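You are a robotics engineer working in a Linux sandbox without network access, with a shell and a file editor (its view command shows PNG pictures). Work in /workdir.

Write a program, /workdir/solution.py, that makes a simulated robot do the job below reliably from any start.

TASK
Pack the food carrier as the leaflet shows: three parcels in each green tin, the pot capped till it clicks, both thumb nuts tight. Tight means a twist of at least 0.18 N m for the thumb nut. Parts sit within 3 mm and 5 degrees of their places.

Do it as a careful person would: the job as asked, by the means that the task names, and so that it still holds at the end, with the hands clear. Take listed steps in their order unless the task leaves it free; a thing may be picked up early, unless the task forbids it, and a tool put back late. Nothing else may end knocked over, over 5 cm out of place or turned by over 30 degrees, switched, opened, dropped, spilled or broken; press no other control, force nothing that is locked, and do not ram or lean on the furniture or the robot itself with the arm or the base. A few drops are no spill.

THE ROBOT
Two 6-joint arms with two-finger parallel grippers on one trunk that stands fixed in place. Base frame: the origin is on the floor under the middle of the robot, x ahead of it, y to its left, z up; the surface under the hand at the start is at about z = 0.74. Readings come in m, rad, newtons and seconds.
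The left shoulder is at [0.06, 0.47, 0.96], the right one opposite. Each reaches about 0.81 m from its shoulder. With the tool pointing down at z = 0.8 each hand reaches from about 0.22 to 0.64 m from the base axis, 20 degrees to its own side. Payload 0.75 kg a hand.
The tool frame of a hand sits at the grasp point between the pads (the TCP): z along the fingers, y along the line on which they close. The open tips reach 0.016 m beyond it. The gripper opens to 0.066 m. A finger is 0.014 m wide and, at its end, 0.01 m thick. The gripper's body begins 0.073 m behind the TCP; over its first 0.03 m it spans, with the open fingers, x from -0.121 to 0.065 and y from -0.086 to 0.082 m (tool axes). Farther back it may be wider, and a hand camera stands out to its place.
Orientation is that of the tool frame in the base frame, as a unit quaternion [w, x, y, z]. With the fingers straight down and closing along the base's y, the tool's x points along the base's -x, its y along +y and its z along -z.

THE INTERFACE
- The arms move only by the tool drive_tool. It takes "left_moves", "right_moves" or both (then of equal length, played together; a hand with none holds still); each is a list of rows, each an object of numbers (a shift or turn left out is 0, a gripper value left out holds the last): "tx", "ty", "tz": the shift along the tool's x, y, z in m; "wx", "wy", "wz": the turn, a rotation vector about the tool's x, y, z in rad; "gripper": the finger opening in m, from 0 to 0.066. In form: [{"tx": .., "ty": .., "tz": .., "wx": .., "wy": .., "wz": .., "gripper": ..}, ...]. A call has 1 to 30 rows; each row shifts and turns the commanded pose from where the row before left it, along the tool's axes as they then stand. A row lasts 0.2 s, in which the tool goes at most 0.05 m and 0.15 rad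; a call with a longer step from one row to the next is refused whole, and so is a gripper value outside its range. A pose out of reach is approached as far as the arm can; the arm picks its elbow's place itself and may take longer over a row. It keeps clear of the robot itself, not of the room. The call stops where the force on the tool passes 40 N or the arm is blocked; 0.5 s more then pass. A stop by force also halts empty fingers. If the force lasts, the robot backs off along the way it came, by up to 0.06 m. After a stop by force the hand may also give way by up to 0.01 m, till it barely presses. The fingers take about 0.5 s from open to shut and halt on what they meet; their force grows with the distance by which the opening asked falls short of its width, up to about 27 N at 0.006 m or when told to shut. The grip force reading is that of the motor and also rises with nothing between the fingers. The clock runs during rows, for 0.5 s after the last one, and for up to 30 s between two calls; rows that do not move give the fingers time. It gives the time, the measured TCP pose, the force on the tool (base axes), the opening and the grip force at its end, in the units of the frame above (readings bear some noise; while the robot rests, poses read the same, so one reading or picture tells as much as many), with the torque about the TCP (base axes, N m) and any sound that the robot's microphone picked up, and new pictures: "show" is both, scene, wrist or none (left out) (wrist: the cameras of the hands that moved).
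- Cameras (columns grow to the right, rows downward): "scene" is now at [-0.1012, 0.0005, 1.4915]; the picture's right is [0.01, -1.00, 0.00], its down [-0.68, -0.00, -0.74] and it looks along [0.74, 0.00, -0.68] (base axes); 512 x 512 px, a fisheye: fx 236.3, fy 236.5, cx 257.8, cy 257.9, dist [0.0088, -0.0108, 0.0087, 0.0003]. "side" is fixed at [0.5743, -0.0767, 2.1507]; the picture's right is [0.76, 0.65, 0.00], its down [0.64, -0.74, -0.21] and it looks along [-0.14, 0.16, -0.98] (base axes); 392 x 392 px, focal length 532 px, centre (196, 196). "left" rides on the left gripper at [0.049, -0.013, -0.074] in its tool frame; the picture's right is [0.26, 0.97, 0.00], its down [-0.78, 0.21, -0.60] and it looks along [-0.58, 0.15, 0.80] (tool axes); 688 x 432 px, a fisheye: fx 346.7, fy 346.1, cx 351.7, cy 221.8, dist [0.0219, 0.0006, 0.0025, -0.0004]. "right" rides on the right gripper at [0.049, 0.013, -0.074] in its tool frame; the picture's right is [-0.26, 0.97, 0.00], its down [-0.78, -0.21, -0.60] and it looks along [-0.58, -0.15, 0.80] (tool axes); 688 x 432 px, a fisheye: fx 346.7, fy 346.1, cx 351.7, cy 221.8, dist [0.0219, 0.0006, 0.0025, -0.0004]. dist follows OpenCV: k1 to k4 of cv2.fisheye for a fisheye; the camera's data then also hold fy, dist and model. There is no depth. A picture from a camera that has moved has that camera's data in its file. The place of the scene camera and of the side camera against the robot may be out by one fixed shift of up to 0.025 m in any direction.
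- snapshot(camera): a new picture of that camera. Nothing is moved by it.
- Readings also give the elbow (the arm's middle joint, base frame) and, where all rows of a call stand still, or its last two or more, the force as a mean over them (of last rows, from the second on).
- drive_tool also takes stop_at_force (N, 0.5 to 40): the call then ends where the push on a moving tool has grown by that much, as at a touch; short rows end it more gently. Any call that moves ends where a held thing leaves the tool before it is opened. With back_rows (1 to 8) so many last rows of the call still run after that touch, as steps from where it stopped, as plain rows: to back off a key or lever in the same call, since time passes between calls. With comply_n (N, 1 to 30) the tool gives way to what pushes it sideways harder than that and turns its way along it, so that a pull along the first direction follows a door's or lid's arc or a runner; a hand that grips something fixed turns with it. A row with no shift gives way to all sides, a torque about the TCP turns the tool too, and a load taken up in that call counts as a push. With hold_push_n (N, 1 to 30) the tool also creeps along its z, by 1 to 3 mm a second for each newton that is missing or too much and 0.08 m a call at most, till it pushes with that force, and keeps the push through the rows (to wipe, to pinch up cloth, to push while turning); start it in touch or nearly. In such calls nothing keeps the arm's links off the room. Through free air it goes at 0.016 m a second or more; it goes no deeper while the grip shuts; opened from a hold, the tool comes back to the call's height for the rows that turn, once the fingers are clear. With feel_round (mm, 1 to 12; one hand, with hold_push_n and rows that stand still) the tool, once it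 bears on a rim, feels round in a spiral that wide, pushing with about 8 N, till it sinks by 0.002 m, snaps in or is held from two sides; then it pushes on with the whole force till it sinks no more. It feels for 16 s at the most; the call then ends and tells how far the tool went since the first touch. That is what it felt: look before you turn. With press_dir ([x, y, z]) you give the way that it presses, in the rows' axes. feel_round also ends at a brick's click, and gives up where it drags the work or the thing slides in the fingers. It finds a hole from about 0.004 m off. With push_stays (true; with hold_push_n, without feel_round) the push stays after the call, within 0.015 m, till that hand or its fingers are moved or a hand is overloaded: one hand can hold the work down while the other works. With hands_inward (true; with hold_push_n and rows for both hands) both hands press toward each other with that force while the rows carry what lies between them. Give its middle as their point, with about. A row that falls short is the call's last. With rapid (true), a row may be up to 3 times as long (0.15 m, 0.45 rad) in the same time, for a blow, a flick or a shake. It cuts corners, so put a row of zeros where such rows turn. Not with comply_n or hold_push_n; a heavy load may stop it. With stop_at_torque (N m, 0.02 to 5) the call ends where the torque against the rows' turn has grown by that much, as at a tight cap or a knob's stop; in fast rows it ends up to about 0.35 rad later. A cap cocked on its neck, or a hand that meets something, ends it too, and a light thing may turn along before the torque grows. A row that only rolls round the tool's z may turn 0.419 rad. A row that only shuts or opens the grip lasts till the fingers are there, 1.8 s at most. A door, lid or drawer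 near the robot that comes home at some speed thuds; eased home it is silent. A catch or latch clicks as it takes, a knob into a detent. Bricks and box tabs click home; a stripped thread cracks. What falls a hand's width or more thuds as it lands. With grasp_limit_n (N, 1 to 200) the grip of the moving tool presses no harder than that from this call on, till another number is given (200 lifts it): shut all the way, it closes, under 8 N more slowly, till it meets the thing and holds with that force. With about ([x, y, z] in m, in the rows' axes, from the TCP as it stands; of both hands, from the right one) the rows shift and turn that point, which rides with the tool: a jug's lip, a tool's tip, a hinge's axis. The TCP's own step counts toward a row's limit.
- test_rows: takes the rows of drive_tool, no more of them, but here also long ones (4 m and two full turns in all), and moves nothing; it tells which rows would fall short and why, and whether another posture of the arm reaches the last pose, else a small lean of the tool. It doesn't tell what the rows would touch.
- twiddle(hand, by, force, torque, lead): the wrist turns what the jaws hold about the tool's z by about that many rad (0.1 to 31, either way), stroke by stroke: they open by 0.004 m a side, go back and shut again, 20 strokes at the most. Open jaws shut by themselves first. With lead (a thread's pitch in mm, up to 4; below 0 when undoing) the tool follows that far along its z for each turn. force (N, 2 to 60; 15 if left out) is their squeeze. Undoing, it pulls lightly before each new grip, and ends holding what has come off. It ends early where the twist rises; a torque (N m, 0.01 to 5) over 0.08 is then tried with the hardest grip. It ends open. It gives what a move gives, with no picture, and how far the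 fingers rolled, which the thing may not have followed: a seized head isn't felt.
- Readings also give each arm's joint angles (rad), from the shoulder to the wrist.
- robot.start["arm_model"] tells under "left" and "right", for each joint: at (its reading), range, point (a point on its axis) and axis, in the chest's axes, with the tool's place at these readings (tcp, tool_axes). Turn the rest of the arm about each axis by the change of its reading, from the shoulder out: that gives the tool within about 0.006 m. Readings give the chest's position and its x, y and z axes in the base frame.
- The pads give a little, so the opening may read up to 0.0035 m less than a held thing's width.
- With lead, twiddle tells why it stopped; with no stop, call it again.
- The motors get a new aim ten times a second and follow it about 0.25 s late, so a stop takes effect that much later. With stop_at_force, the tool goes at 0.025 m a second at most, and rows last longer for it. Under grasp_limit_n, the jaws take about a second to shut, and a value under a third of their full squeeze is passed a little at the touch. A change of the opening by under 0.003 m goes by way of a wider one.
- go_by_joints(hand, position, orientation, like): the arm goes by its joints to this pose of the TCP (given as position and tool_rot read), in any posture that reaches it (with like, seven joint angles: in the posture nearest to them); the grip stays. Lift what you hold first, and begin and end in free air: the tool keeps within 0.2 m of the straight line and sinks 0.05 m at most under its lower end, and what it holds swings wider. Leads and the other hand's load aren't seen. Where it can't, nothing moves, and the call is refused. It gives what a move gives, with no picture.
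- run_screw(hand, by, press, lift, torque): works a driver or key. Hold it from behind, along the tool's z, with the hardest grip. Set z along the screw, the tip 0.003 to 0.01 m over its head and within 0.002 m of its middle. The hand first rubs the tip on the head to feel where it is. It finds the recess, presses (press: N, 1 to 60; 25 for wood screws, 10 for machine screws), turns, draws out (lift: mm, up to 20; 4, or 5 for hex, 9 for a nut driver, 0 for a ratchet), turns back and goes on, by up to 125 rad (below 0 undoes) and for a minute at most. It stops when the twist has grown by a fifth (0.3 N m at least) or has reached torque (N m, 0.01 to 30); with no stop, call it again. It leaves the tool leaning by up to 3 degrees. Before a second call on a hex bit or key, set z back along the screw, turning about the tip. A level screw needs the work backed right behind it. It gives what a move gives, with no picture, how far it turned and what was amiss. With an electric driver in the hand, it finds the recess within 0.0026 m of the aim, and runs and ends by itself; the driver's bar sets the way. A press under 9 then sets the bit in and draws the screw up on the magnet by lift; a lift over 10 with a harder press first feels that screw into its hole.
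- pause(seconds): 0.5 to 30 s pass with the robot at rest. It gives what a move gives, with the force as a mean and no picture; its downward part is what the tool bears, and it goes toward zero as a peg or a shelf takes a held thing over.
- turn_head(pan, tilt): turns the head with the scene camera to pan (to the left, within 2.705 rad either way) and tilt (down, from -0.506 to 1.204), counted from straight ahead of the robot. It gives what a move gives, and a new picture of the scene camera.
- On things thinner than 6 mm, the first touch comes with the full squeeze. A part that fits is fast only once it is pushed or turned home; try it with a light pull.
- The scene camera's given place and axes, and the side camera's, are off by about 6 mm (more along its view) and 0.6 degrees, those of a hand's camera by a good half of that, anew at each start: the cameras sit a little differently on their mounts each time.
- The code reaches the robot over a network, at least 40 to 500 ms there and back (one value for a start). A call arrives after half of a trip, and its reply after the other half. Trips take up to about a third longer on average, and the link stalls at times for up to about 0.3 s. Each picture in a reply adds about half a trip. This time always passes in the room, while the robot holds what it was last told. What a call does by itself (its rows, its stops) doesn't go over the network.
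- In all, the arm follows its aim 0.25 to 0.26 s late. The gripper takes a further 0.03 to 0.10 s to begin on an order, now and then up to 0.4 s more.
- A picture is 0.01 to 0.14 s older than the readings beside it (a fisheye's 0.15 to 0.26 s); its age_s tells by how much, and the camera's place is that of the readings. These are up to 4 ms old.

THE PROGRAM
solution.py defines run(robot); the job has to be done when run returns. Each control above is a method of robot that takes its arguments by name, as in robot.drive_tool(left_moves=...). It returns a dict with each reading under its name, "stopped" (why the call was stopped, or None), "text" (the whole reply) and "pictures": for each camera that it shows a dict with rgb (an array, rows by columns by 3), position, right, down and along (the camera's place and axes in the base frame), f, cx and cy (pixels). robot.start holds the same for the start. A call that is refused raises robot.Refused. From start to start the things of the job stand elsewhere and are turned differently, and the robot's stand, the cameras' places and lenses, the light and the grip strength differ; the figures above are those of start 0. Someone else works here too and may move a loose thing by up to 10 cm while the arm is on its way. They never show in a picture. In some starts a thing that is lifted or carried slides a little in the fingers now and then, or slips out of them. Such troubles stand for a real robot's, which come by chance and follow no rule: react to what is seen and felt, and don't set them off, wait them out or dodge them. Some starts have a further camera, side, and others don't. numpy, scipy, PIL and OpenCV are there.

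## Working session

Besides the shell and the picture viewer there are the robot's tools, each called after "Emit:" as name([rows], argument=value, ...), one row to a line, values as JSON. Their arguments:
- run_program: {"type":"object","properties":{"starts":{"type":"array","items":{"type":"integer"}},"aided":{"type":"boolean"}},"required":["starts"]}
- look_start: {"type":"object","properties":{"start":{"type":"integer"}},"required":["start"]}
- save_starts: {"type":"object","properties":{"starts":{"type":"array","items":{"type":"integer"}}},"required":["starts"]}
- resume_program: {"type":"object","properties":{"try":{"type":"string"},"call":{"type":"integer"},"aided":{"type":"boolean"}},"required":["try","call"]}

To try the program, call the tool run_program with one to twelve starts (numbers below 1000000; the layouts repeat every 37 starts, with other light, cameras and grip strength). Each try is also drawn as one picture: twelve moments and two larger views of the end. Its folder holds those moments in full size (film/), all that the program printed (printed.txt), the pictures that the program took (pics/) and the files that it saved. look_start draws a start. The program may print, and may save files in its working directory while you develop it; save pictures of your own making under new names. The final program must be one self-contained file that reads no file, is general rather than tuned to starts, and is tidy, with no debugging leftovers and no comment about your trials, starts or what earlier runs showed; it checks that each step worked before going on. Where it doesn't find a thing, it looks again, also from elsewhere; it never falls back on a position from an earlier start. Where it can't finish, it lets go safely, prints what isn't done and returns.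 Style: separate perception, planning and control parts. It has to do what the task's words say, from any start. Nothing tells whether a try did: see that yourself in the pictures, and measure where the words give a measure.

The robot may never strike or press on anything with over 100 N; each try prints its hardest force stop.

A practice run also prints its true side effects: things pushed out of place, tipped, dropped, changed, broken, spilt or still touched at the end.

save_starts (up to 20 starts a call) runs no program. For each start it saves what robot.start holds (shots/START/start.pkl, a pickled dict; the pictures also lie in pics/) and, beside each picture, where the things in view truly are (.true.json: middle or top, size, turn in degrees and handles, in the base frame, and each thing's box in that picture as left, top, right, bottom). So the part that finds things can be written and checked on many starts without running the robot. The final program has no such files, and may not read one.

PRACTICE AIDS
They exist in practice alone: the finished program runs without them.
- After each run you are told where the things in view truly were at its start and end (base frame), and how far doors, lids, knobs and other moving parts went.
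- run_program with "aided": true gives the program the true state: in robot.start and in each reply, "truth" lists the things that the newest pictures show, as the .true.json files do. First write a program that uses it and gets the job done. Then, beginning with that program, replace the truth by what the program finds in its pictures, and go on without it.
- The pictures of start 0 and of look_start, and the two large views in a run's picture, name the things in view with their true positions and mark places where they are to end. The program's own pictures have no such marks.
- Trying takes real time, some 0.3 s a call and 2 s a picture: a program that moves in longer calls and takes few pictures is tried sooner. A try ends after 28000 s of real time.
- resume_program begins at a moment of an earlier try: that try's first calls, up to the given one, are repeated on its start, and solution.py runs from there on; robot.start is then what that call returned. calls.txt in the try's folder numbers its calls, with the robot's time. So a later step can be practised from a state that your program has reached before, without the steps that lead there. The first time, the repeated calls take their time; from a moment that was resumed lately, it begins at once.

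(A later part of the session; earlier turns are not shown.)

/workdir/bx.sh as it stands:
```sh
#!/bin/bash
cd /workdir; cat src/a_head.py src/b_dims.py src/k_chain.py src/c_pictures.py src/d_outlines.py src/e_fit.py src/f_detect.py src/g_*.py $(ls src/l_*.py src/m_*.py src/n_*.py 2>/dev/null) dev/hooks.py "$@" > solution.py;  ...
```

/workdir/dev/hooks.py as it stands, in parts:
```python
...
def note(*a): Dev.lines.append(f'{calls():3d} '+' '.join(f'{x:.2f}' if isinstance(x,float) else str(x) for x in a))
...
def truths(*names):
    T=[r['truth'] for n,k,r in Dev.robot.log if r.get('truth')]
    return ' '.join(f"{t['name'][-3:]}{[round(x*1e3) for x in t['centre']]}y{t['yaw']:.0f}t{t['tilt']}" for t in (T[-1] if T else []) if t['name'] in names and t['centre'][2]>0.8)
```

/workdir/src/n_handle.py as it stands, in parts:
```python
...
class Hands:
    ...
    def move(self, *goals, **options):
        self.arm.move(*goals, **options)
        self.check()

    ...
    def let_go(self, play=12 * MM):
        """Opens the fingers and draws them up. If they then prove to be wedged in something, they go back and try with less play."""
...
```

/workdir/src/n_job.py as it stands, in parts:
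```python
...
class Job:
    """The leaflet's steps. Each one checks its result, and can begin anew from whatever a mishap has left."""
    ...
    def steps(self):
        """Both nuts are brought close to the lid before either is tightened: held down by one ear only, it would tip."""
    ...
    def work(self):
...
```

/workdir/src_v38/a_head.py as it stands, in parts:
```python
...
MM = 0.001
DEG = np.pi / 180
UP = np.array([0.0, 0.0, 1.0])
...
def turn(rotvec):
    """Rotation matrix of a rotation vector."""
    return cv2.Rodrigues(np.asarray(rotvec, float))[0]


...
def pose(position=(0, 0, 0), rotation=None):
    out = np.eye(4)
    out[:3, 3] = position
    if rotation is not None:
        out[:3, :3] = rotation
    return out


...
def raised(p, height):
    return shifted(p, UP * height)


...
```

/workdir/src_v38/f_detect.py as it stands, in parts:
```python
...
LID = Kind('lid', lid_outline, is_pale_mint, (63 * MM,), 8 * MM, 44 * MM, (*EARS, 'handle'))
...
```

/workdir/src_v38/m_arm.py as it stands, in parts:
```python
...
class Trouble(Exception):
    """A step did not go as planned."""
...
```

```bash
cd /workdir && cat > dev/tiptin.py <<'E'

def body(robot):
    job=Job(robot); hands=job.hands; real=job.thread; seen=[]; rs=np.random.RandomState(int(robot.start['left_position'][0]*1e4))
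    def thread(self,seat,place,touch):
        real(seat,place,touch); n=len(job.scene.tiers)
        if n==1 or n in seen: return
        seen.append(n); seated=seat.base.pose@place
        if seat.kind is LID:
            note('PROVOKE lid drop')
        else:
            a=rs.choice([-1,1])*11*DEG; note('PROVOKE',a/DEG)
            hands.move(raised(seated@hands.grip,14*MM),pace=0.5)
            tipped=seated@pose(UP*29*MM,turn((a,0,0)))@pose(-UP*29*MM)
            hands.move(raised(tipped@hands.grip,14*MM),pace=0.3)
            hands.move(raised(tipped@hands.grip,1.5*MM),pace=0.2)
        hands.let_go(16*MM); note('PROVOKED',truths('ribbed tin','sauce tin','carrier lid'))
        raise Trouble('provoked')
    Job.thread=thread; all_steps=job.steps()
    Job.steps=lambda self:[all_steps[k] for k in (0,1,5,9,12)]
    job.work()
E
./bx.sh dev/tiptin.py
```

```text
(no output)
```

Emit:
run_program(starts=[41,38,57], aided=true)

```text
start 41: the program ran to its end; ended at 773 s after 378 calls; force stops 0; side effects: none; picture: runs/040_start41/film.png
truly, at the start (base frame, m): carrier frame middle [0.396, 0.203, 0.809], turned -98.0 degrees; ribbed tin middle [0.358, 0.432, 0.759], turned -94.0 degrees; steamed leaf parcel middle [0.346, -0.09, 0.753], turned 94.0 degrees; steamed leaf parcel middle [0.399, -0.023, 0.753], turned -94.0 degrees; steamed leaf parcel middle [0.459, -0.023, 0.753], turned -88.0 degrees; ribbed tin middle [0.551, 0.465, 0.759], turned -6.0 degrees; steamed leaf parcel middle [0.536, -0.182, 0.749], turned -102.0 degrees; steamed leaf parcel middle [0.457, -0.238, 0.749], turned -79.0 degrees; steamed leaf parcel middle [0.348, -0.354, 0.749], turned 71.0 degrees; sauce tin middle [0.564, 0.195, 0.759], turned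 -90.0 degrees; chilli paste pot middle [0.328, -0.216, 0.753], turned -95.0 degrees; carrier lid middle [0.586, -0.025, 0.762], turned -90.0 degrees; pot cap middle [0.664, -0.28, 0.745], turned 171.0 degrees; thumb nut middle [0.607, -0.208, 0.748], turned -89.0 degrees; thumb nut middle [0.447, -0.338, 0.748], turned 70.0 degrees; parcel tray middle [0.399, -0.07, 0.745], turned -90.0 degrees
truly, at the end (base frame, m): carrier frame middle [0.394, 0.202, 0.809], turned -100.0 degrees; ribbed tin middle [0.393, 0.202, 0.766], turned 80.0 degrees; steamed leaf parcel middle [0.346, -0.09, 0.753], turned 94.0 degrees; steamed leaf parcel middle [0.399, -0.023, 0.753], turned -94.0 degrees; steamed leaf parcel middle [0.459, -0.023, 0.753], turned -88.0 degrees; ribbed tin middle [0.395, 0.202, 0.805], turned -100.0 degrees; steamed leaf parcel middle [0.536, -0.182, 0.749], turned -102.0 degrees; steamed leaf parcel middle [0.457, -0.238, 0.749], turned -79.0 degrees; steamed leaf parcel middle [0.348, -0.354, 0.749], turned 71.0 degrees; sauce tin middle [0.394, 0.202, 0.843], turned 80.0 degrees; chilli paste pot middle [0.328, -0.216, 0.753], turned -95.0 degrees; carrier lid middle [0.393, 0.203, 0.884], turned -100.0 degrees; pot cap middle [0.664, -0.28, 0.745], turned 171.0 degrees; thumb nut middle [0.607, -0.208, 0.748], turned -89.0 degrees; thumb nut middle [0.447, -0.338, 0.748], turned 70.0 degrees; press cradle middle [0.4, -0.49, 0.748], turned -90.0 degrees
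The carrier is packed: the cap has clicked and both thumb nuts are tight.

start 38: the program ran to its end; ended at 731 s after 424 calls; force stops 0; side effects: none; picture: runs/040_start38/film.png
truly, at the start (base frame, m): carrier frame middle [0.27, 0.296, 0.809], turned -98.0 degrees; ribbed tin middle [0.274, 0.513, 0.759], turned -99.0 degrees; steamed leaf parcel middle [0.226, 0.088, 0.753], turned -84.0 degrees; steamed leaf parcel middle [0.286, 0.091, 0.753], turned -91.0 degrees; steamed leaf parcel middle [0.335, 0.073, 0.753], turned -88.0 degrees; ribbed tin middle [0.48, 0.566, 0.759], turned -14.0 degrees; steamed leaf parcel middle [0.231, -0.006, 0.753], turned -90.0 degrees; steamed leaf parcel middle [0.291, -0.002, 0.753], turned -83.0 degrees; steamed leaf parcel middle [0.569, -0.091, 0.749], turned -132.0 degrees; sauce tin middle [0.443, 0.334, 0.759], turned -89.0 degrees; chilli paste pot middle [0.354, -0.235, 0.753], turned 172.0 degrees; carrier lid middle [0.479, 0.059, 0.762], turned -90.0 degrees; pot cap middle [0.317, -0.147, 0.745], turned -98.0 degrees; thumb nut middle [0.444, -0.081, 0.748], turned -121.0 degrees; thumb nut middle [0.518, -0.171, 0.748], turned -75.0 degrees; parcel tray middle [0.288, 0.044, 0.745], turned -87.0 degrees
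truly, at the end (base frame, m): carrier frame middle [0.265, 0.302, 0.809], turned -102.0 degrees; ribbed tin middle [0.265, 0.301, 0.766], turned -102.0 degrees; steamed leaf parcel middle [0.226, 0.088, 0.753], turned -84.0 degrees; steamed leaf parcel middle [0.286, 0.091, 0.753], turned -91.0 degrees; steamed leaf parcel middle [0.335, 0.073, 0.753], turned -88.0 degrees; ribbed tin middle [0.265, 0.303, 0.804], turned 78.0 degrees; steamed leaf parcel middle [0.231, -0.006, 0.753], turned -90.0 degrees; steamed leaf parcel middle [0.291, -0.002, 0.753], turned -83.0 degrees; steamed leaf parcel middle [0.569, -0.091, 0.749], turned -132.0 degrees; sauce tin middle [0.265, 0.302, 0.842], turned -102.0 degrees; chilli paste pot middle [0.354, -0.235, 0.753], turned 172.0 degrees; carrier lid middle [0.265, 0.302, 0.883], turned 78.0 degrees; pot cap middle [0.317, -0.147, 0.745], turned -98.0 degrees; thumb nut middle [0.444, -0.081, 0.748], turned -121.0 degrees; thumb nut middle [0.518, -0.171, 0.748], turned -75.0 degrees; press leg middle [0.454, -0.375, 0.79], turned -90.0 degrees
The carrier is packed: the cap has clicked and both thumb nuts are tight.

start 57: the program ran to its end; ended at 491 s after 296 calls; force stops 0; side effects: none; picture: runs/040_start57/film.png
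truly, at the start (base frame, m): carrier frame middle [0.305, 0.246, 0.809], turned -90.0 degrees; ribbed tin middle [0.273, 0.473, 0.759], turned -76.0 degrees; steamed leaf parcel middle [0.236, 0.074, 0.753], turned -86.0 degrees; steamed leaf parcel middle [0.333, 0.066, 0.753], turned -72.0 degrees; steamed leaf parcel middle [0.606, -0.197, 0.749], turned -155.0 degrees; ribbed tin middle [0.513, 0.522, 0.759], turned 74.0 degrees; steamed leaf parcel middle [0.238, -0.02, 0.753], turned -92.0 degrees; steamed leaf parcel middle [0.298, -0.019, 0.753], turned -85.0 degrees; steamed leaf parcel middle [0.518, -0.108, 0.749], turned -38.0 degrees; sauce tin middle [0.464, 0.245, 0.759], turned -90.0 degrees; chilli paste pot middle [0.32, -0.191, 0.753], turned 133.0 degrees; carrier lid middle [0.483, 0.033, 0.762], turned -90.0 degrees; pot cap middle [0.419, -0.248, 0.745], turned 97.0 degrees; thumb nut middle [0.372, -0.126, 0.748], turned -85.0 degrees; thumb nut middle [0.214, -0.3, 0.748], turned 13.0 degrees; parcel tray middle [0.297, 0.028, 0.745], turned -89.0 degrees
truly, at the end (base frame, m): carrier frame middle [0.304, 0.247, 0.809], turned -90.0 degrees; ribbed tin middle [0.304, 0.247, 0.766], turned -90.0 degrees; steamed leaf parcel middle [0.236, 0.074, 0.753], turned -86.0 degrees; steamed leaf parcel middle [0.333, 0.066, 0.753], turned -72.0 degrees; steamed leaf parcel middle [0.606, -0.197, 0.749], turned -155.0 degrees; ribbed tin middle [0.305, 0.247, 0.804], turned 90.0 degrees; steamed leaf parcel middle [0.238, -0.02, 0.753], turned -92.0 degrees; steamed leaf parcel middle [0.298, -0.019, 0.753], turned -85.0 degrees; steamed leaf parcel middle [0.518, -0.108, 0.749], turned -38.0 degrees; sauce tin middle [0.303, 0.247, 0.843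], turned -90.0 degrees; chilli paste pot middle [0.32, -0.191, 0.753], turned 133.0 degrees; carrier lid middle [0.305, 0.246, 0.884], turned -90.0 degrees; pot cap middle [0.419, -0.248, 0.745], turned 97.0 degrees; thumb nut middle [0.372, -0.126, 0.748], turned -85.0 degrees; thumb nut middle [0.214, -0.3, 0.748], turned 13.0 degrees; press leg middle [0.454, -0.425, 0.79], turned -90.0 degrees
The carrier is packed: the cap has clicked and both thumb nuts are tight.
```

```bash
cd /workdir; for s in 41 38 57; do echo == $s; grep "PROVOKE\|TROUBLE\| tilt \(green\|yellow\|lid\)\|packed\|threaded\| plan \|found [gyl]\| frame frame\|  rods" runs/040_start$s/notes.txt | sed 's/(np.float64(\(....\)[0-9]*), np.float64(\(....\)[0-9]*))/\1 \2/' | cut -c1-175; done
```

```text
== 41
 51   rods [0. 0.] [0. 0.] [-0.1  0.1  0.1  0.  -0.   0. ] (np.float64(1.0), np.float64(1.0))
 51 frame frame [390.4 204.8 739.7] yaw 82.7 tilt 0.0 err [-5.6  1.7 -0.3] yaw 0.7 truetilt 0
 55 plan green tin left direct 0.40 tilt 0.00 grip [ -2.1 -64.6  29. ] goal [390.4 204.8 746.7]
 77 threaded 0.00 [0.  0.  0.2 0.  0.1 0.1] [7.1 7.4]
 85   rods [0.5 0.5] [0.5 0. ] [ 0.1  0.1 -0.1 -0.   0.   0. ] (np.float64(1.0), np.float64(1.0))
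 85 frame frame [390.3 205.  739.7] yaw 82.6 tilt 0.0 err [-5.7  2.  -0.3] yaw -0.4 truetilt 0
 85 packed green tin [390.4 204.2 747.2] yaw -97.2 tilt 0.1 err [-5.6  1.2  0.2] yaw -0.2 truetilt 0 [ 0.1 -0.7  0.5  0.   0.1  0.2]
 89 plan green tin left direct 0.16 tilt 5.00 grip [-10.1  63.9  28.6] goal [390.3 205.  784.7]
110 threaded 0.00 [ 0.  -0.  -0.1  0.   0.   0. ] [7.6 8.1]
110 PROVOKE -11.00
115 PROVOKED tin[397, 203, 805]y-97t2
115 TROUBLE provoked
123 found green tin [391.5 205.  785.4] yaw 82.6 tilt 0.1 err [-5.5  2.  -0.6] yaw -0.4 truetilt 2
126   rods [0.  0.5] [0. 0.] [-0.   0.3 -0.  -0.  -0.   0.1] (np.float64(1.0), np.float64(1.0))
126 frame frame [390.5 204.7 739.7] yaw 82.6 tilt 0.0 err [-5.5  1.7 -0.3] yaw -0.4 truetilt 0
129 tilt green tin [392.3 204.7 786.2] yaw 82.7 tilt 1.7 err [-5.3  1.8  0.2] yaw -0.3 truetilt 2 [-1.7  0.2]
132   rods [0. 1.] [0. 1.] [-0.   0.  -0.1 -0.   0.   0. ] (np.float64(1.0), np.float64(1.0))
132 frame frame [390.  205.1 739.7] yaw 82.6 tilt 0.0 err [-6.1  2.1 -0.3] yaw -0.4 truetilt 0
132 packed green tin [391.3 204.8 785.6] yaw 82.6 tilt 1.0 err [-6.   1.9 -0.4] yaw -0.4 truetilt 2 [ 1.4 -0.2  0.9 -0.2 -0.9 -0. ]
136 plan yellow tin left direct 1.88 tilt 5.00 grip [51.4 39.  29.2] goal [389.9 205.1 822.7]
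162 threaded 0.00 [-0.1  0.   0.   0.  -0.  -0. ] [5.9 6.2]
162 PROVOKE -11.00
167 PROVOKED tin[397, 203, 805]y-97t2 tin[394, 204, 845]y83t7
167 TROUBLE provoked
175 found yellow tin [388.9 205.2 823.8] yaw 81.8 tilt 0.5 err [-4.9  1.1 -2.2] yaw -1.2 truetilt 7
178   rods [-0.5  0. ] [-0.5 -4. ] [ 0.1  0.2 -0.1 -0.   0.  -0.1] (np.float64(1.0), np.float64(1.0))
178 frame frame [390.2 204.7 739.7] yaw 82.6 tilt 0.0 err [-5.8  1.7 -0.3] yaw -0.4 truetilt 0
181 tilt yellow tin [386.9 205.4 826. ] yaw 82.5 tilt 6.9 err [-4.9  0.9 -0.2] yaw -0.5 truetilt 7 [ 6.7 -1.5]
192 tilt yellow tin [387.  205.6 825.8] yaw 82.5 tilt 6.1 err [-5.   1.1  0.7] yaw -0.5 truetilt 6 [ 5.9 -1.5]
203 tilt yellow tin [387.5 205.7 825.5] yaw 82.7 tilt 5.9 err [-4.6  1.1  0.4] yaw -0.3 truetilt 6 [ 5.7 -1.6]
214 tilt yellow tin [387.8 205.6 824.8] yaw 82.6 tilt 4.6 err [-4.7  1.1 -0.3] yaw -0.4 truetilt 5 [ 4.3 -1.5]
218 plan yellow tin left direct 1.26 tilt 15.00 grip [-23.   60.6  27.5] goal [390.2 204.7 822.7]
239 threaded 0.00 [ 0.   0.1 -0.3 -0.2 -0.1  0. ] [2.  2.9]
251 threaded 1.00 [ 0.3  0.2 -0.4 -0.4 -0.2 -0.3] [1.5 2.7]
258 threaded 2.00 [ 0.2  0.1 -0.1 -0.2 -0.  -0.1] [1.9 2.8]
266 threaded 3.00 [ 0.5  0.1 -0.1 -0.  -0.1 -0.4] [1.8 2.9]
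267 TROUBLE the yellow tin does not go over the rods
283 found yellow tin [506.  334.3 740.1] yaw 89.7 tilt 0.1 err [-4.9  1.3  0.1] yaw -0.3 truetilt 0
286   rods [0. 0.] [0. 4.] [-0.   0.3 -0.  -0.  -0.   0.1] (np.float64(1.0), np.float64(1.0))
286 frame frame [389.  203.3 739.7] yaw 79.8 tilt 0.0 err [-5.   1.3 -0.3] yaw -0.2 truetilt 0
290 plan yellow tin left direct 1.15 tilt 15.00 grip [ 23.  -60.6  27.5] goal [389.  203.3 822.7]
313 threaded 0.00 [ 0.  -0.1 -0.1  0.1 -0.   0. ] [6.  6.2]
321   rods [0. 0.] [0. 0.] [-0.1 -0.  -0.1 -0.  -0.  -0.1] (np.float64(1.0), np.float64(1.0))
321 frame frame [389.  203.4 739.6] yaw 79.8 tilt 0.0 err [-5.   1.4 -0.4] yaw -0.2 truetilt 0
321 packed yellow tin [389.5 203.4 823.5] yaw -99.9 tilt 1.4 err [-5.   1.4 -0.5] yaw 0.1 truetilt 2 [ 0.5 -0.   0.9 -0.1 -1.4  0.3]
325 plan lid left direct 7.70 tilt 43.96 grip [ 5.   3.9 42.6] goal [389.  203.4 860.6]
352 threaded 0.00 [-0.  -0.   0.1  0.  -0.1  0. ] [7.1 7.3]
352 PROVOKE lid drop
354 PROVOKED tin[395, 202, 805]y-100t2 tin[394, 202, 843]y80t2 lid[393, 203, 884]y-100t2
354 TROUBLE provoked
367 found lid [388.7 204.1 861.3] yaw 79.9 tilt 1.4 err [-4.9  1.2 -0.7] yaw -0.1 truetilt 2
370   rods [0. 0.] [0. 0.] [ 0.   0.1 -0.  -0.   0.  -0. ] 0.89 0.89
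370 frame frame [389.1 203.5 739.7] yaw 79.7 tilt 0.1 err [-5.   1.5 -0.3] yaw -0.3 truetilt 0
373 tilt lid [389.  204.  862.3] yaw 79.7 tilt 2.0 err [-4.7  1.1  0.2] yaw -0.3 truetilt 2 [-1.9  0.4]
376   rods [-0.5  0. ] [-0.5  0. ] [ 0. -0. -0. -0.  0. -0.] 0.89 0.89
376 frame frame [389.5 203.4 739.8] yaw 79.8 tilt 0.1 err [-4.6  1.4 -0.2] yaw -0.2 truetilt 0
376 packed lid [389. 204. 862.] yaw 79.9 tilt 1.8 err [-4.6  1.1 -0. ] yaw -0.1 truetilt 2 [-0.3  0.6  1.2 -0.3 -1.7  0.1]
== 38
 51   rods [0. 0.] [0. 0.] [ 0.1  0.   0.  -0.   0.  -0. ] (np.float64(1.0), np.float64(1.0))
 51 frame frame [268.9 294.4 739.5] yaw 82.3 tilt 0.1 err [-1.  -1.6 -0.5] yaw 0.3 truetilt 0
 55 plan green tin left direct 0.54 tilt 0.00 grip [  9.1 -63.9  29. ] goal [268.9 294.4 746.5]
 78 threaded 0.00 [ 0.   0.1  0.1 -0.1  0.   0. ] [7.5 7. ]
 86   rods [0. 0.] [0. 0.] [0.4 0.3 0.1 0.  0.  0. ] (np.float64(1.0), np.float64(1.0))
 86 frame frame [269.  294.5 739.7] yaw 82.5 tilt 0.1 err [-0.9 -1.5 -0.3] yaw -0.5 truetilt 0
 86 packed green tin [268.5 294.2 747.3] yaw 82.4 tilt 0.1 err [-1.5 -0.8  0.3] yaw -0.6 truetilt 0 [-0.6 -0.4  0.7 -0.1  0.  -0.1]
 90 plan green tin left direct 0.12 tilt 0.00 grip [ 2.1 64.6 29. ] goal [269.1 294.5 784.7]
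113 threaded 0.00 [ 0.1 -0.1 -0.   0.   0.1 -0. ] [6.5 6.1]
113 PROVOKE 11.00
118 PROVOKED tin[272, 296, 805]y83t5
118 TROUBLE provoked
126 found green tin [269.9 294.7 785.4] yaw 82.5 tilt 0.2 err [-2.2 -1.3 -0.6] yaw -0.5 truetilt 5
129   rods [0. 0.] [0. 0.] [-0.2 -0.  -0.  -0.  -0.   0. ] (np.float64(1.0), np.float64(1.0))
129 frame frame [268.9 294.4 739.7] yaw 82.4 tilt 0.1 err [-1.1 -1.6 -0.3] yaw -0.6 truetilt 0
132 tilt green tin [271.8 294.2 786.6] yaw 82.3 tilt 4.6 err [-1.7 -1.8  0.5] yaw -0.7 truetilt 5 [-4.6 -0.1]
143 tilt green tin [271.5 294.6 786.3] yaw 82.4 tilt 3.9 err [-1.8 -1.5  0.3] yaw -0.6 truetilt 4 [-3.9 -0.2]
154 tilt green tin [271.8 294.5 786.6] yaw 82.4 tilt 3.9 err [-1.5 -1.6  0.5] yaw -0.6 truetilt 4 [-3.9 -0.1]
165 tilt green tin [271.8 294.9 786.6] yaw 82.4 tilt 3.9 err [-1.5 -1.2  0.6] yaw -0.6 truetilt 4 [-3.9 -0.2]
169 plan green tin left direct 0.26 tilt 0.00 grip [ -2.1 -64.6  29. ] goal [268.9 294.4 784.7]
192 threaded 0.00 [-0.1  0.2  0.2 -0.1  0.   0.1] [7.2 7.4]
200   rods [-0.5  0. ] [-0.5  0.5] [ 0.  -0.1 -0.1 -0.   0.  -0.1] (np.float64(1.0), np.float64(1.0))
200 frame frame [266.7 296.4 739.7] yaw 81.8 tilt 0.1 err [-1.2 -1.6 -0.3] yaw -0.2 truetilt 0
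200 packed green tin [267.1 297.  785.1] yaw 81.7 tilt 0.2 err [-1.9 -1.   0.1] yaw -0.3 truetilt 0 [ 0.4  0.6  0.3 -0.2 -0.  -0.2]
204 plan yellow tin left direct 0.25 tilt 5.00 grip [ 10.1 -63.9  28.6] goal [266.8 296.4 822.7]
226 threaded 0.00 [-0.  -0.1 -0.1  0.  -0.   0.1] [6.  5.9]
226 PROVOKE -11.00
231 PROVOKED tin[268, 298, 804]y82t0 tin[270, 298, 843]y-98t5
231 TROUBLE provoked
240 found yellow tin [268.2 296.3 823.5] yaw 82.2 tilt 0.3 err [-1.9 -1.6 -0.5] yaw 0.2 truetilt 5
243   rods [0. 0.] [0. 0.] [-0.1  0.1 -0.  -0.  -0.   0. ] (np.float64(1.0), np.float64(1.0))
243 frame frame [267.  296.3 739.6] yaw 81.8 tilt 0.0 err [-1.  -1.7 -0.4] yaw -0.2 truetilt 0
246 tilt yellow tin [270.1 296.  824.6] yaw 81.8 tilt 5.2 err [-1.6 -1.5  0.5] yaw -0.2 truetilt 5 [-4.9  1.5]
257 tilt yellow tin [269.5 295.5 824.3] yaw 81.8 tilt 3.9 err [-1.7 -1.1  0.2] yaw -0.2 truetilt 4 [-3.7  1.2]
268 tilt yellow tin [269.6 295.4 824. ] yaw 81.7 tilt 3.9 err [-1.7 -1.2  0. ] yaw -0.3 truetilt 4 [-3.7  1.2]
279 tilt yellow tin [270.  295.4 824.4] yaw 81.8 tilt 3.9 err [-1.2 -1.2  0.3] yaw -0.2 truetilt 4 [-3.7  1.3]
283 plan yellow tin left direct 0.31 tilt 5.00 grip [ 10.1 -63.9  28.6] goal [267.  296.3 822.6]
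305 threaded 0.00 [-0.2  0.2 -1.5 -0.8 -0.2  0.1] [1.1 1.7]
311 threaded 1.00 [-0.2  0.3 -2.1 -1.2 -0.3  0.1] [1.1 1.3]
318 threaded 2.00 [-1.   0.  -0.5 -0.2 -2.1 -0.1] [7.5 2.7]
326 threaded 3.00 [-1.1  0.  -0.7 -0.3 -2.6 -0. ] [9.5 3. ]
327 TROUBLE the yellow tin does not go over the rods
341 found yellow tin [384.3 419.  739.8] yaw 29.9 tilt 0.1 err [-0.7 -2.  -0.2] yaw -0.1 truetilt 0
344   rods [0. 0.] [ 0. -1.] [ 0.2 -0.1 -0.   0.   0.   0.1] (np.float64(1.0), np.float64(1.0))
344 frame frame [264.1 301.1 739.6] yaw 77.7 tilt 0.1 err [-0.8 -1.  -0.4] yaw -0.3 truetilt 0
348 plan yellow tin left direct 0.16 tilt 5.00 grip [ 10.1 -63.9  28.6] goal [264.2 301.  822.6]
369 threaded 0.00 [-0.   0.   0.1 -0.  -0.  -0. ] [6.9 6.7]
377   rods [0. 0.] [0. 0.] [-0.1  0.3 -0.  -0.  -0.  -0.1] (np.float64(1.0), np.float64(1.0))
377 frame frame [264.  300.9 739.6] yaw 77.8 tilt 0.1 err [-0.9 -1.2 -0.4] yaw -0.2 truetilt 0
377 packed yellow tin [264.2 300.4 823. ] yaw 78.0 tilt 0.0 err [-0.8 -1.6 -0. ] yaw -0.0 truetilt 0 [ 0.1 -0.4  0.3 -0.  -0.1  0.2]
381 plan lid left direct 0.77 tilt 15.00 grip [ 6.5  0.  43.5] goal [264.1 300.8 860.6]
403 threaded 0.00 [-1.4 -0.9 -0.7  1.5 -1.3  0.5] [7.7 4.3]
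403 PROVOKE lid drop
405 PROVOKED tin[265, 303, 804]y78t0 tin[265, 302, 842]y-102t0 lid[265, 302, 883]y78t0
405 TROUBLE provoked
413 found lid [264.1 300.1 861.3] yaw 77.7 tilt 0.3 err [-1.  -1.9  0.3] yaw -0.3 truetilt 0
416   rods [0.  0.5] [0. 0.] [-0.1 -0.4 -0.   0.  -0.   0.1] 0.82 0.82
416 frame frame [263.9 301.  739.6] yaw 77.7 tilt 0.1 err [-1.  -1.  -0.4] yaw -0.3 truetilt 0
419 tilt lid [264.  300.3 861.3] yaw 77.5 tilt 0.1 err [-1.  -1.6  0.3] yaw -0.5 truetilt 0 [-0.   0.1]
422   rods [0.5 0.5] [0.5 0.5] [ 0.1 -0.3 -0.   0.   0.  -0. ] 0.85 0.85
422 frame frame [264.  300.9 739.9] yaw 77.7 tilt 0.1 err [-0.9 -1.2 -0.1] yaw -0.3 truetilt 0
422 packed lid [264.4 300.6 861.6] yaw 77.6 tilt 0.0 err [-0.6 -1.4  0.6] yaw -0.4 truetilt 0 [ 0.3 -0.2  0.7 -0.  -0.1 -0. ]
== 57
 51   rods [0. 0.] [0. 0.] [ 0.1  0.  -0.  -0.   0.  -0.1] (np.float64(1.0), np.float64(1.0))
 51 frame frame [305.4 246.8 739.4] yaw 90.0 tilt 0.0 err [ 0.4  0.7 -0.6] yaw -0.0 truetilt 0
 55 plan green tin left direct 0.54 tilt 0.00 grip [ -2.1 -64.6  29. ] goal [305.4 246.8 746.4]
 77 threaded 0.00 [ 0.  -0.1 -0.1 -0.  -0.1 -0. ] [8.  7.2]
 85   rods [0. 0.] [0. 0.] [ 0.3  0.  -0.  -0.   0.   0.1] (np.float64(1.0), np.float64(1.0))
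 85 frame frame [305.6 246.8 739.4] yaw 90.1 tilt 0.0 err [ 0.6  0.7 -0.6] yaw 0.1 truetilt 0
 85 packed green tin [305.2 246.7 746.8] yaw 89.9 tilt 0.2 err [ 0.2  0.7 -0.2] yaw -0.1 truetilt 0 [-0.4 -0.1  0.4 -0.2 -0.  -0.2]
 89 plan green tin left direct 0.09 tilt 0.00 grip [ -2.1 -64.6  29. ] goal [305.6 246.8 784.4]
113 threaded 0.00 [ 0.1 -0.  -0.1 -0.  -0.  -0.1] [6.1 6.2]
113 PROVOKE 11.00
118 PROVOKED tin[307, 245, 806]y-90t9
118 TROUBLE provoked
126 found green tin [307.1 245.7 785.4] yaw 91.0 tilt 0.2 err [ 0.   0.7 -1.6] yaw 1.0 truetilt 9
129   rods [0. 0.] [0. 0.] [-0.2  0.4 -0.  -0.  -0.  -0.2] (np.float64(1.0), np.float64(1.0))
129 frame frame [305.4 246.7 739.4] yaw 90.1 tilt 0.0 err [ 0.4  0.6 -0.6] yaw 0.1 truetilt 0
132 tilt green tin [309.9 245.1 786.8] yaw 90.0 tilt 8.5 err [ 0.1  0.5 -0.4] yaw 0.0 truetilt 9 [-8.4  1.3]
143 tilt green tin [308.2 245.7 786. ] yaw 90.0 tilt 4.3 err [ 0.8  0.9 -0.1] yaw -0.0 truetilt 4 [-4.2  0.7]
154 tilt green tin [308.  245.9 785.6] yaw 90.0 tilt 3.7 err [ 0.8  1.1 -0.4] yaw 0.0 truetilt 4 [-3.7  0.6]
165 tilt green tin [307.9 245.8 785.6] yaw 90.0 tilt 3.8 err [ 0.7  1.1 -0.4] yaw -0.0 truetilt 4 [-3.7  0.6]
169 plan green tin left direct 0.29 tilt 0.00 grip [ -2.1 -64.6  29. ] goal [305.4 246.6 784.4]
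192 threaded 0.00 [-0.1  0.  -0.1 -0.  -0.  -0. ] [6.4 6. ]
200   rods [-0.5  0. ] [-0.5  0. ] [-0.1  0.1 -0.  -0.  -0.  -0.3] (np.float64(1.0), np.float64(1.0))
200 frame frame [304.5 248.  739.4] yaw 89.9 tilt 0.0 err [ 0.5  0.9 -0.6] yaw -0.1 truetilt 0
200 packed green tin [304.6 248.3 784.9] yaw -89.8 tilt 0.2 err [ 0.6  1.4 -0.1] yaw 0.2 truetilt 0 [ 0.1  0.4  0.5 -0.2 -0.   0.4]
204 plan yellow tin left direct 1.52 tilt 10.00 grip [-44.6 -46.6  29.4] goal [304.5 247.9 822.4]
226 threaded 0.00 [-0. -0. -0.  0.  0.  0.] [6.  6.1]
226 PROVOKE 11.00
231 PROVOKED tin[305, 247, 804]y90t0 tin[303, 247, 843]y-90t2
231 TROUBLE provoked
239 found yellow tin [303.5 247.7 822.9] yaw 89.5 tilt 0.2 err [ 0.5  0.7 -1.1] yaw -0.5 truetilt 2
242   rods [0. 0.] [ 0.  -0.5] [-0.1 -0.2 -0.1 -0.  -0.   0. ] (np.float64(1.0), np.float64(1.0))
242 frame frame [304.4 247.5 739.3] yaw 89.8 tilt 0.0 err [ 0.4  0.5 -0.7] yaw -0.2 truetilt 0
245 tilt yellow tin [302.6 247.6 823.2] yaw 89.9 tilt 1.9 err [ 0.3  0.6 -0.8] yaw -0.1 truetilt 2 [1.9 0. ]
248   rods [ 0.  -0.5] [ 0. -1.] [ 0.4 -0.  -0.  -0.   0.   0.1] (np.float64(1.0), np.float64(1.0))
248 frame frame [304.4 248.  739.4] yaw 89.8 tilt 0.1 err [ 0.5  1.  -0.6] yaw -0.2 truetilt 0
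248 packed yellow tin [302.9 247.9 823.4] yaw 89.8 tilt 1.4 err [ 0.3  0.9 -0.6] yaw -0.2 truetilt 2 [-1.6 -0.   0.9  0.   1.4  0. ]
252 plan lid left direct 1.10 tilt 17.96 grip [-0.3  2.2 45.1] goal [304.5 247.9 860.4]
275 threaded 0.00 [-0.  -0.   0.   0.  -0.   0.1] [5.8 6.7]
275 PROVOKE lid drop
277 PROVOKED tin[305, 247, 804]y90t0 tin[303, 247, 843]y-90t2 lid[305, 246, 884]y-90t2
277 TROUBLE provoked
285 found lid [304.1 247.1 861.3] yaw 89.9 tilt 1.0 err [-0.5  1.1 -0.7] yaw -0.1 truetilt 2
288   rods [0.  0.5] [0. 0.] [ 0.1 -0.4 -0.1 -0.   0.   0.1] 0.85 0.85
288 frame frame [304.1 247.7 739.5] yaw 89.8 tilt 0.1 err [ 0.1  0.7 -0.5] yaw -0.2 truetilt 0
291 tilt lid [304.4 247.1 861.3] yaw 89.8 tilt 1.8 err [ 0.1  1.1 -0.7] yaw -0.2 truetilt 2 [1.8 0.1]
294   rods [0.5 0. ] [ 0.5 -0.5] [ 0.1 -0.1 -0.1 -0.   0.   0.1] 0.89 0.89
294 frame frame [304.5 247.8 739.6] yaw 89.8 tilt 0.1 err [ 0.6  0.8 -0.4] yaw -0.2 truetilt 0
294 packed lid [304.6 247.2 862.2] yaw 90.0 tilt 1.8 err [0.3 1.1 0.2] yaw -0.0 truetilt 2 [-0.  -0.6  1.6  0.1  1.7  0.2]
```

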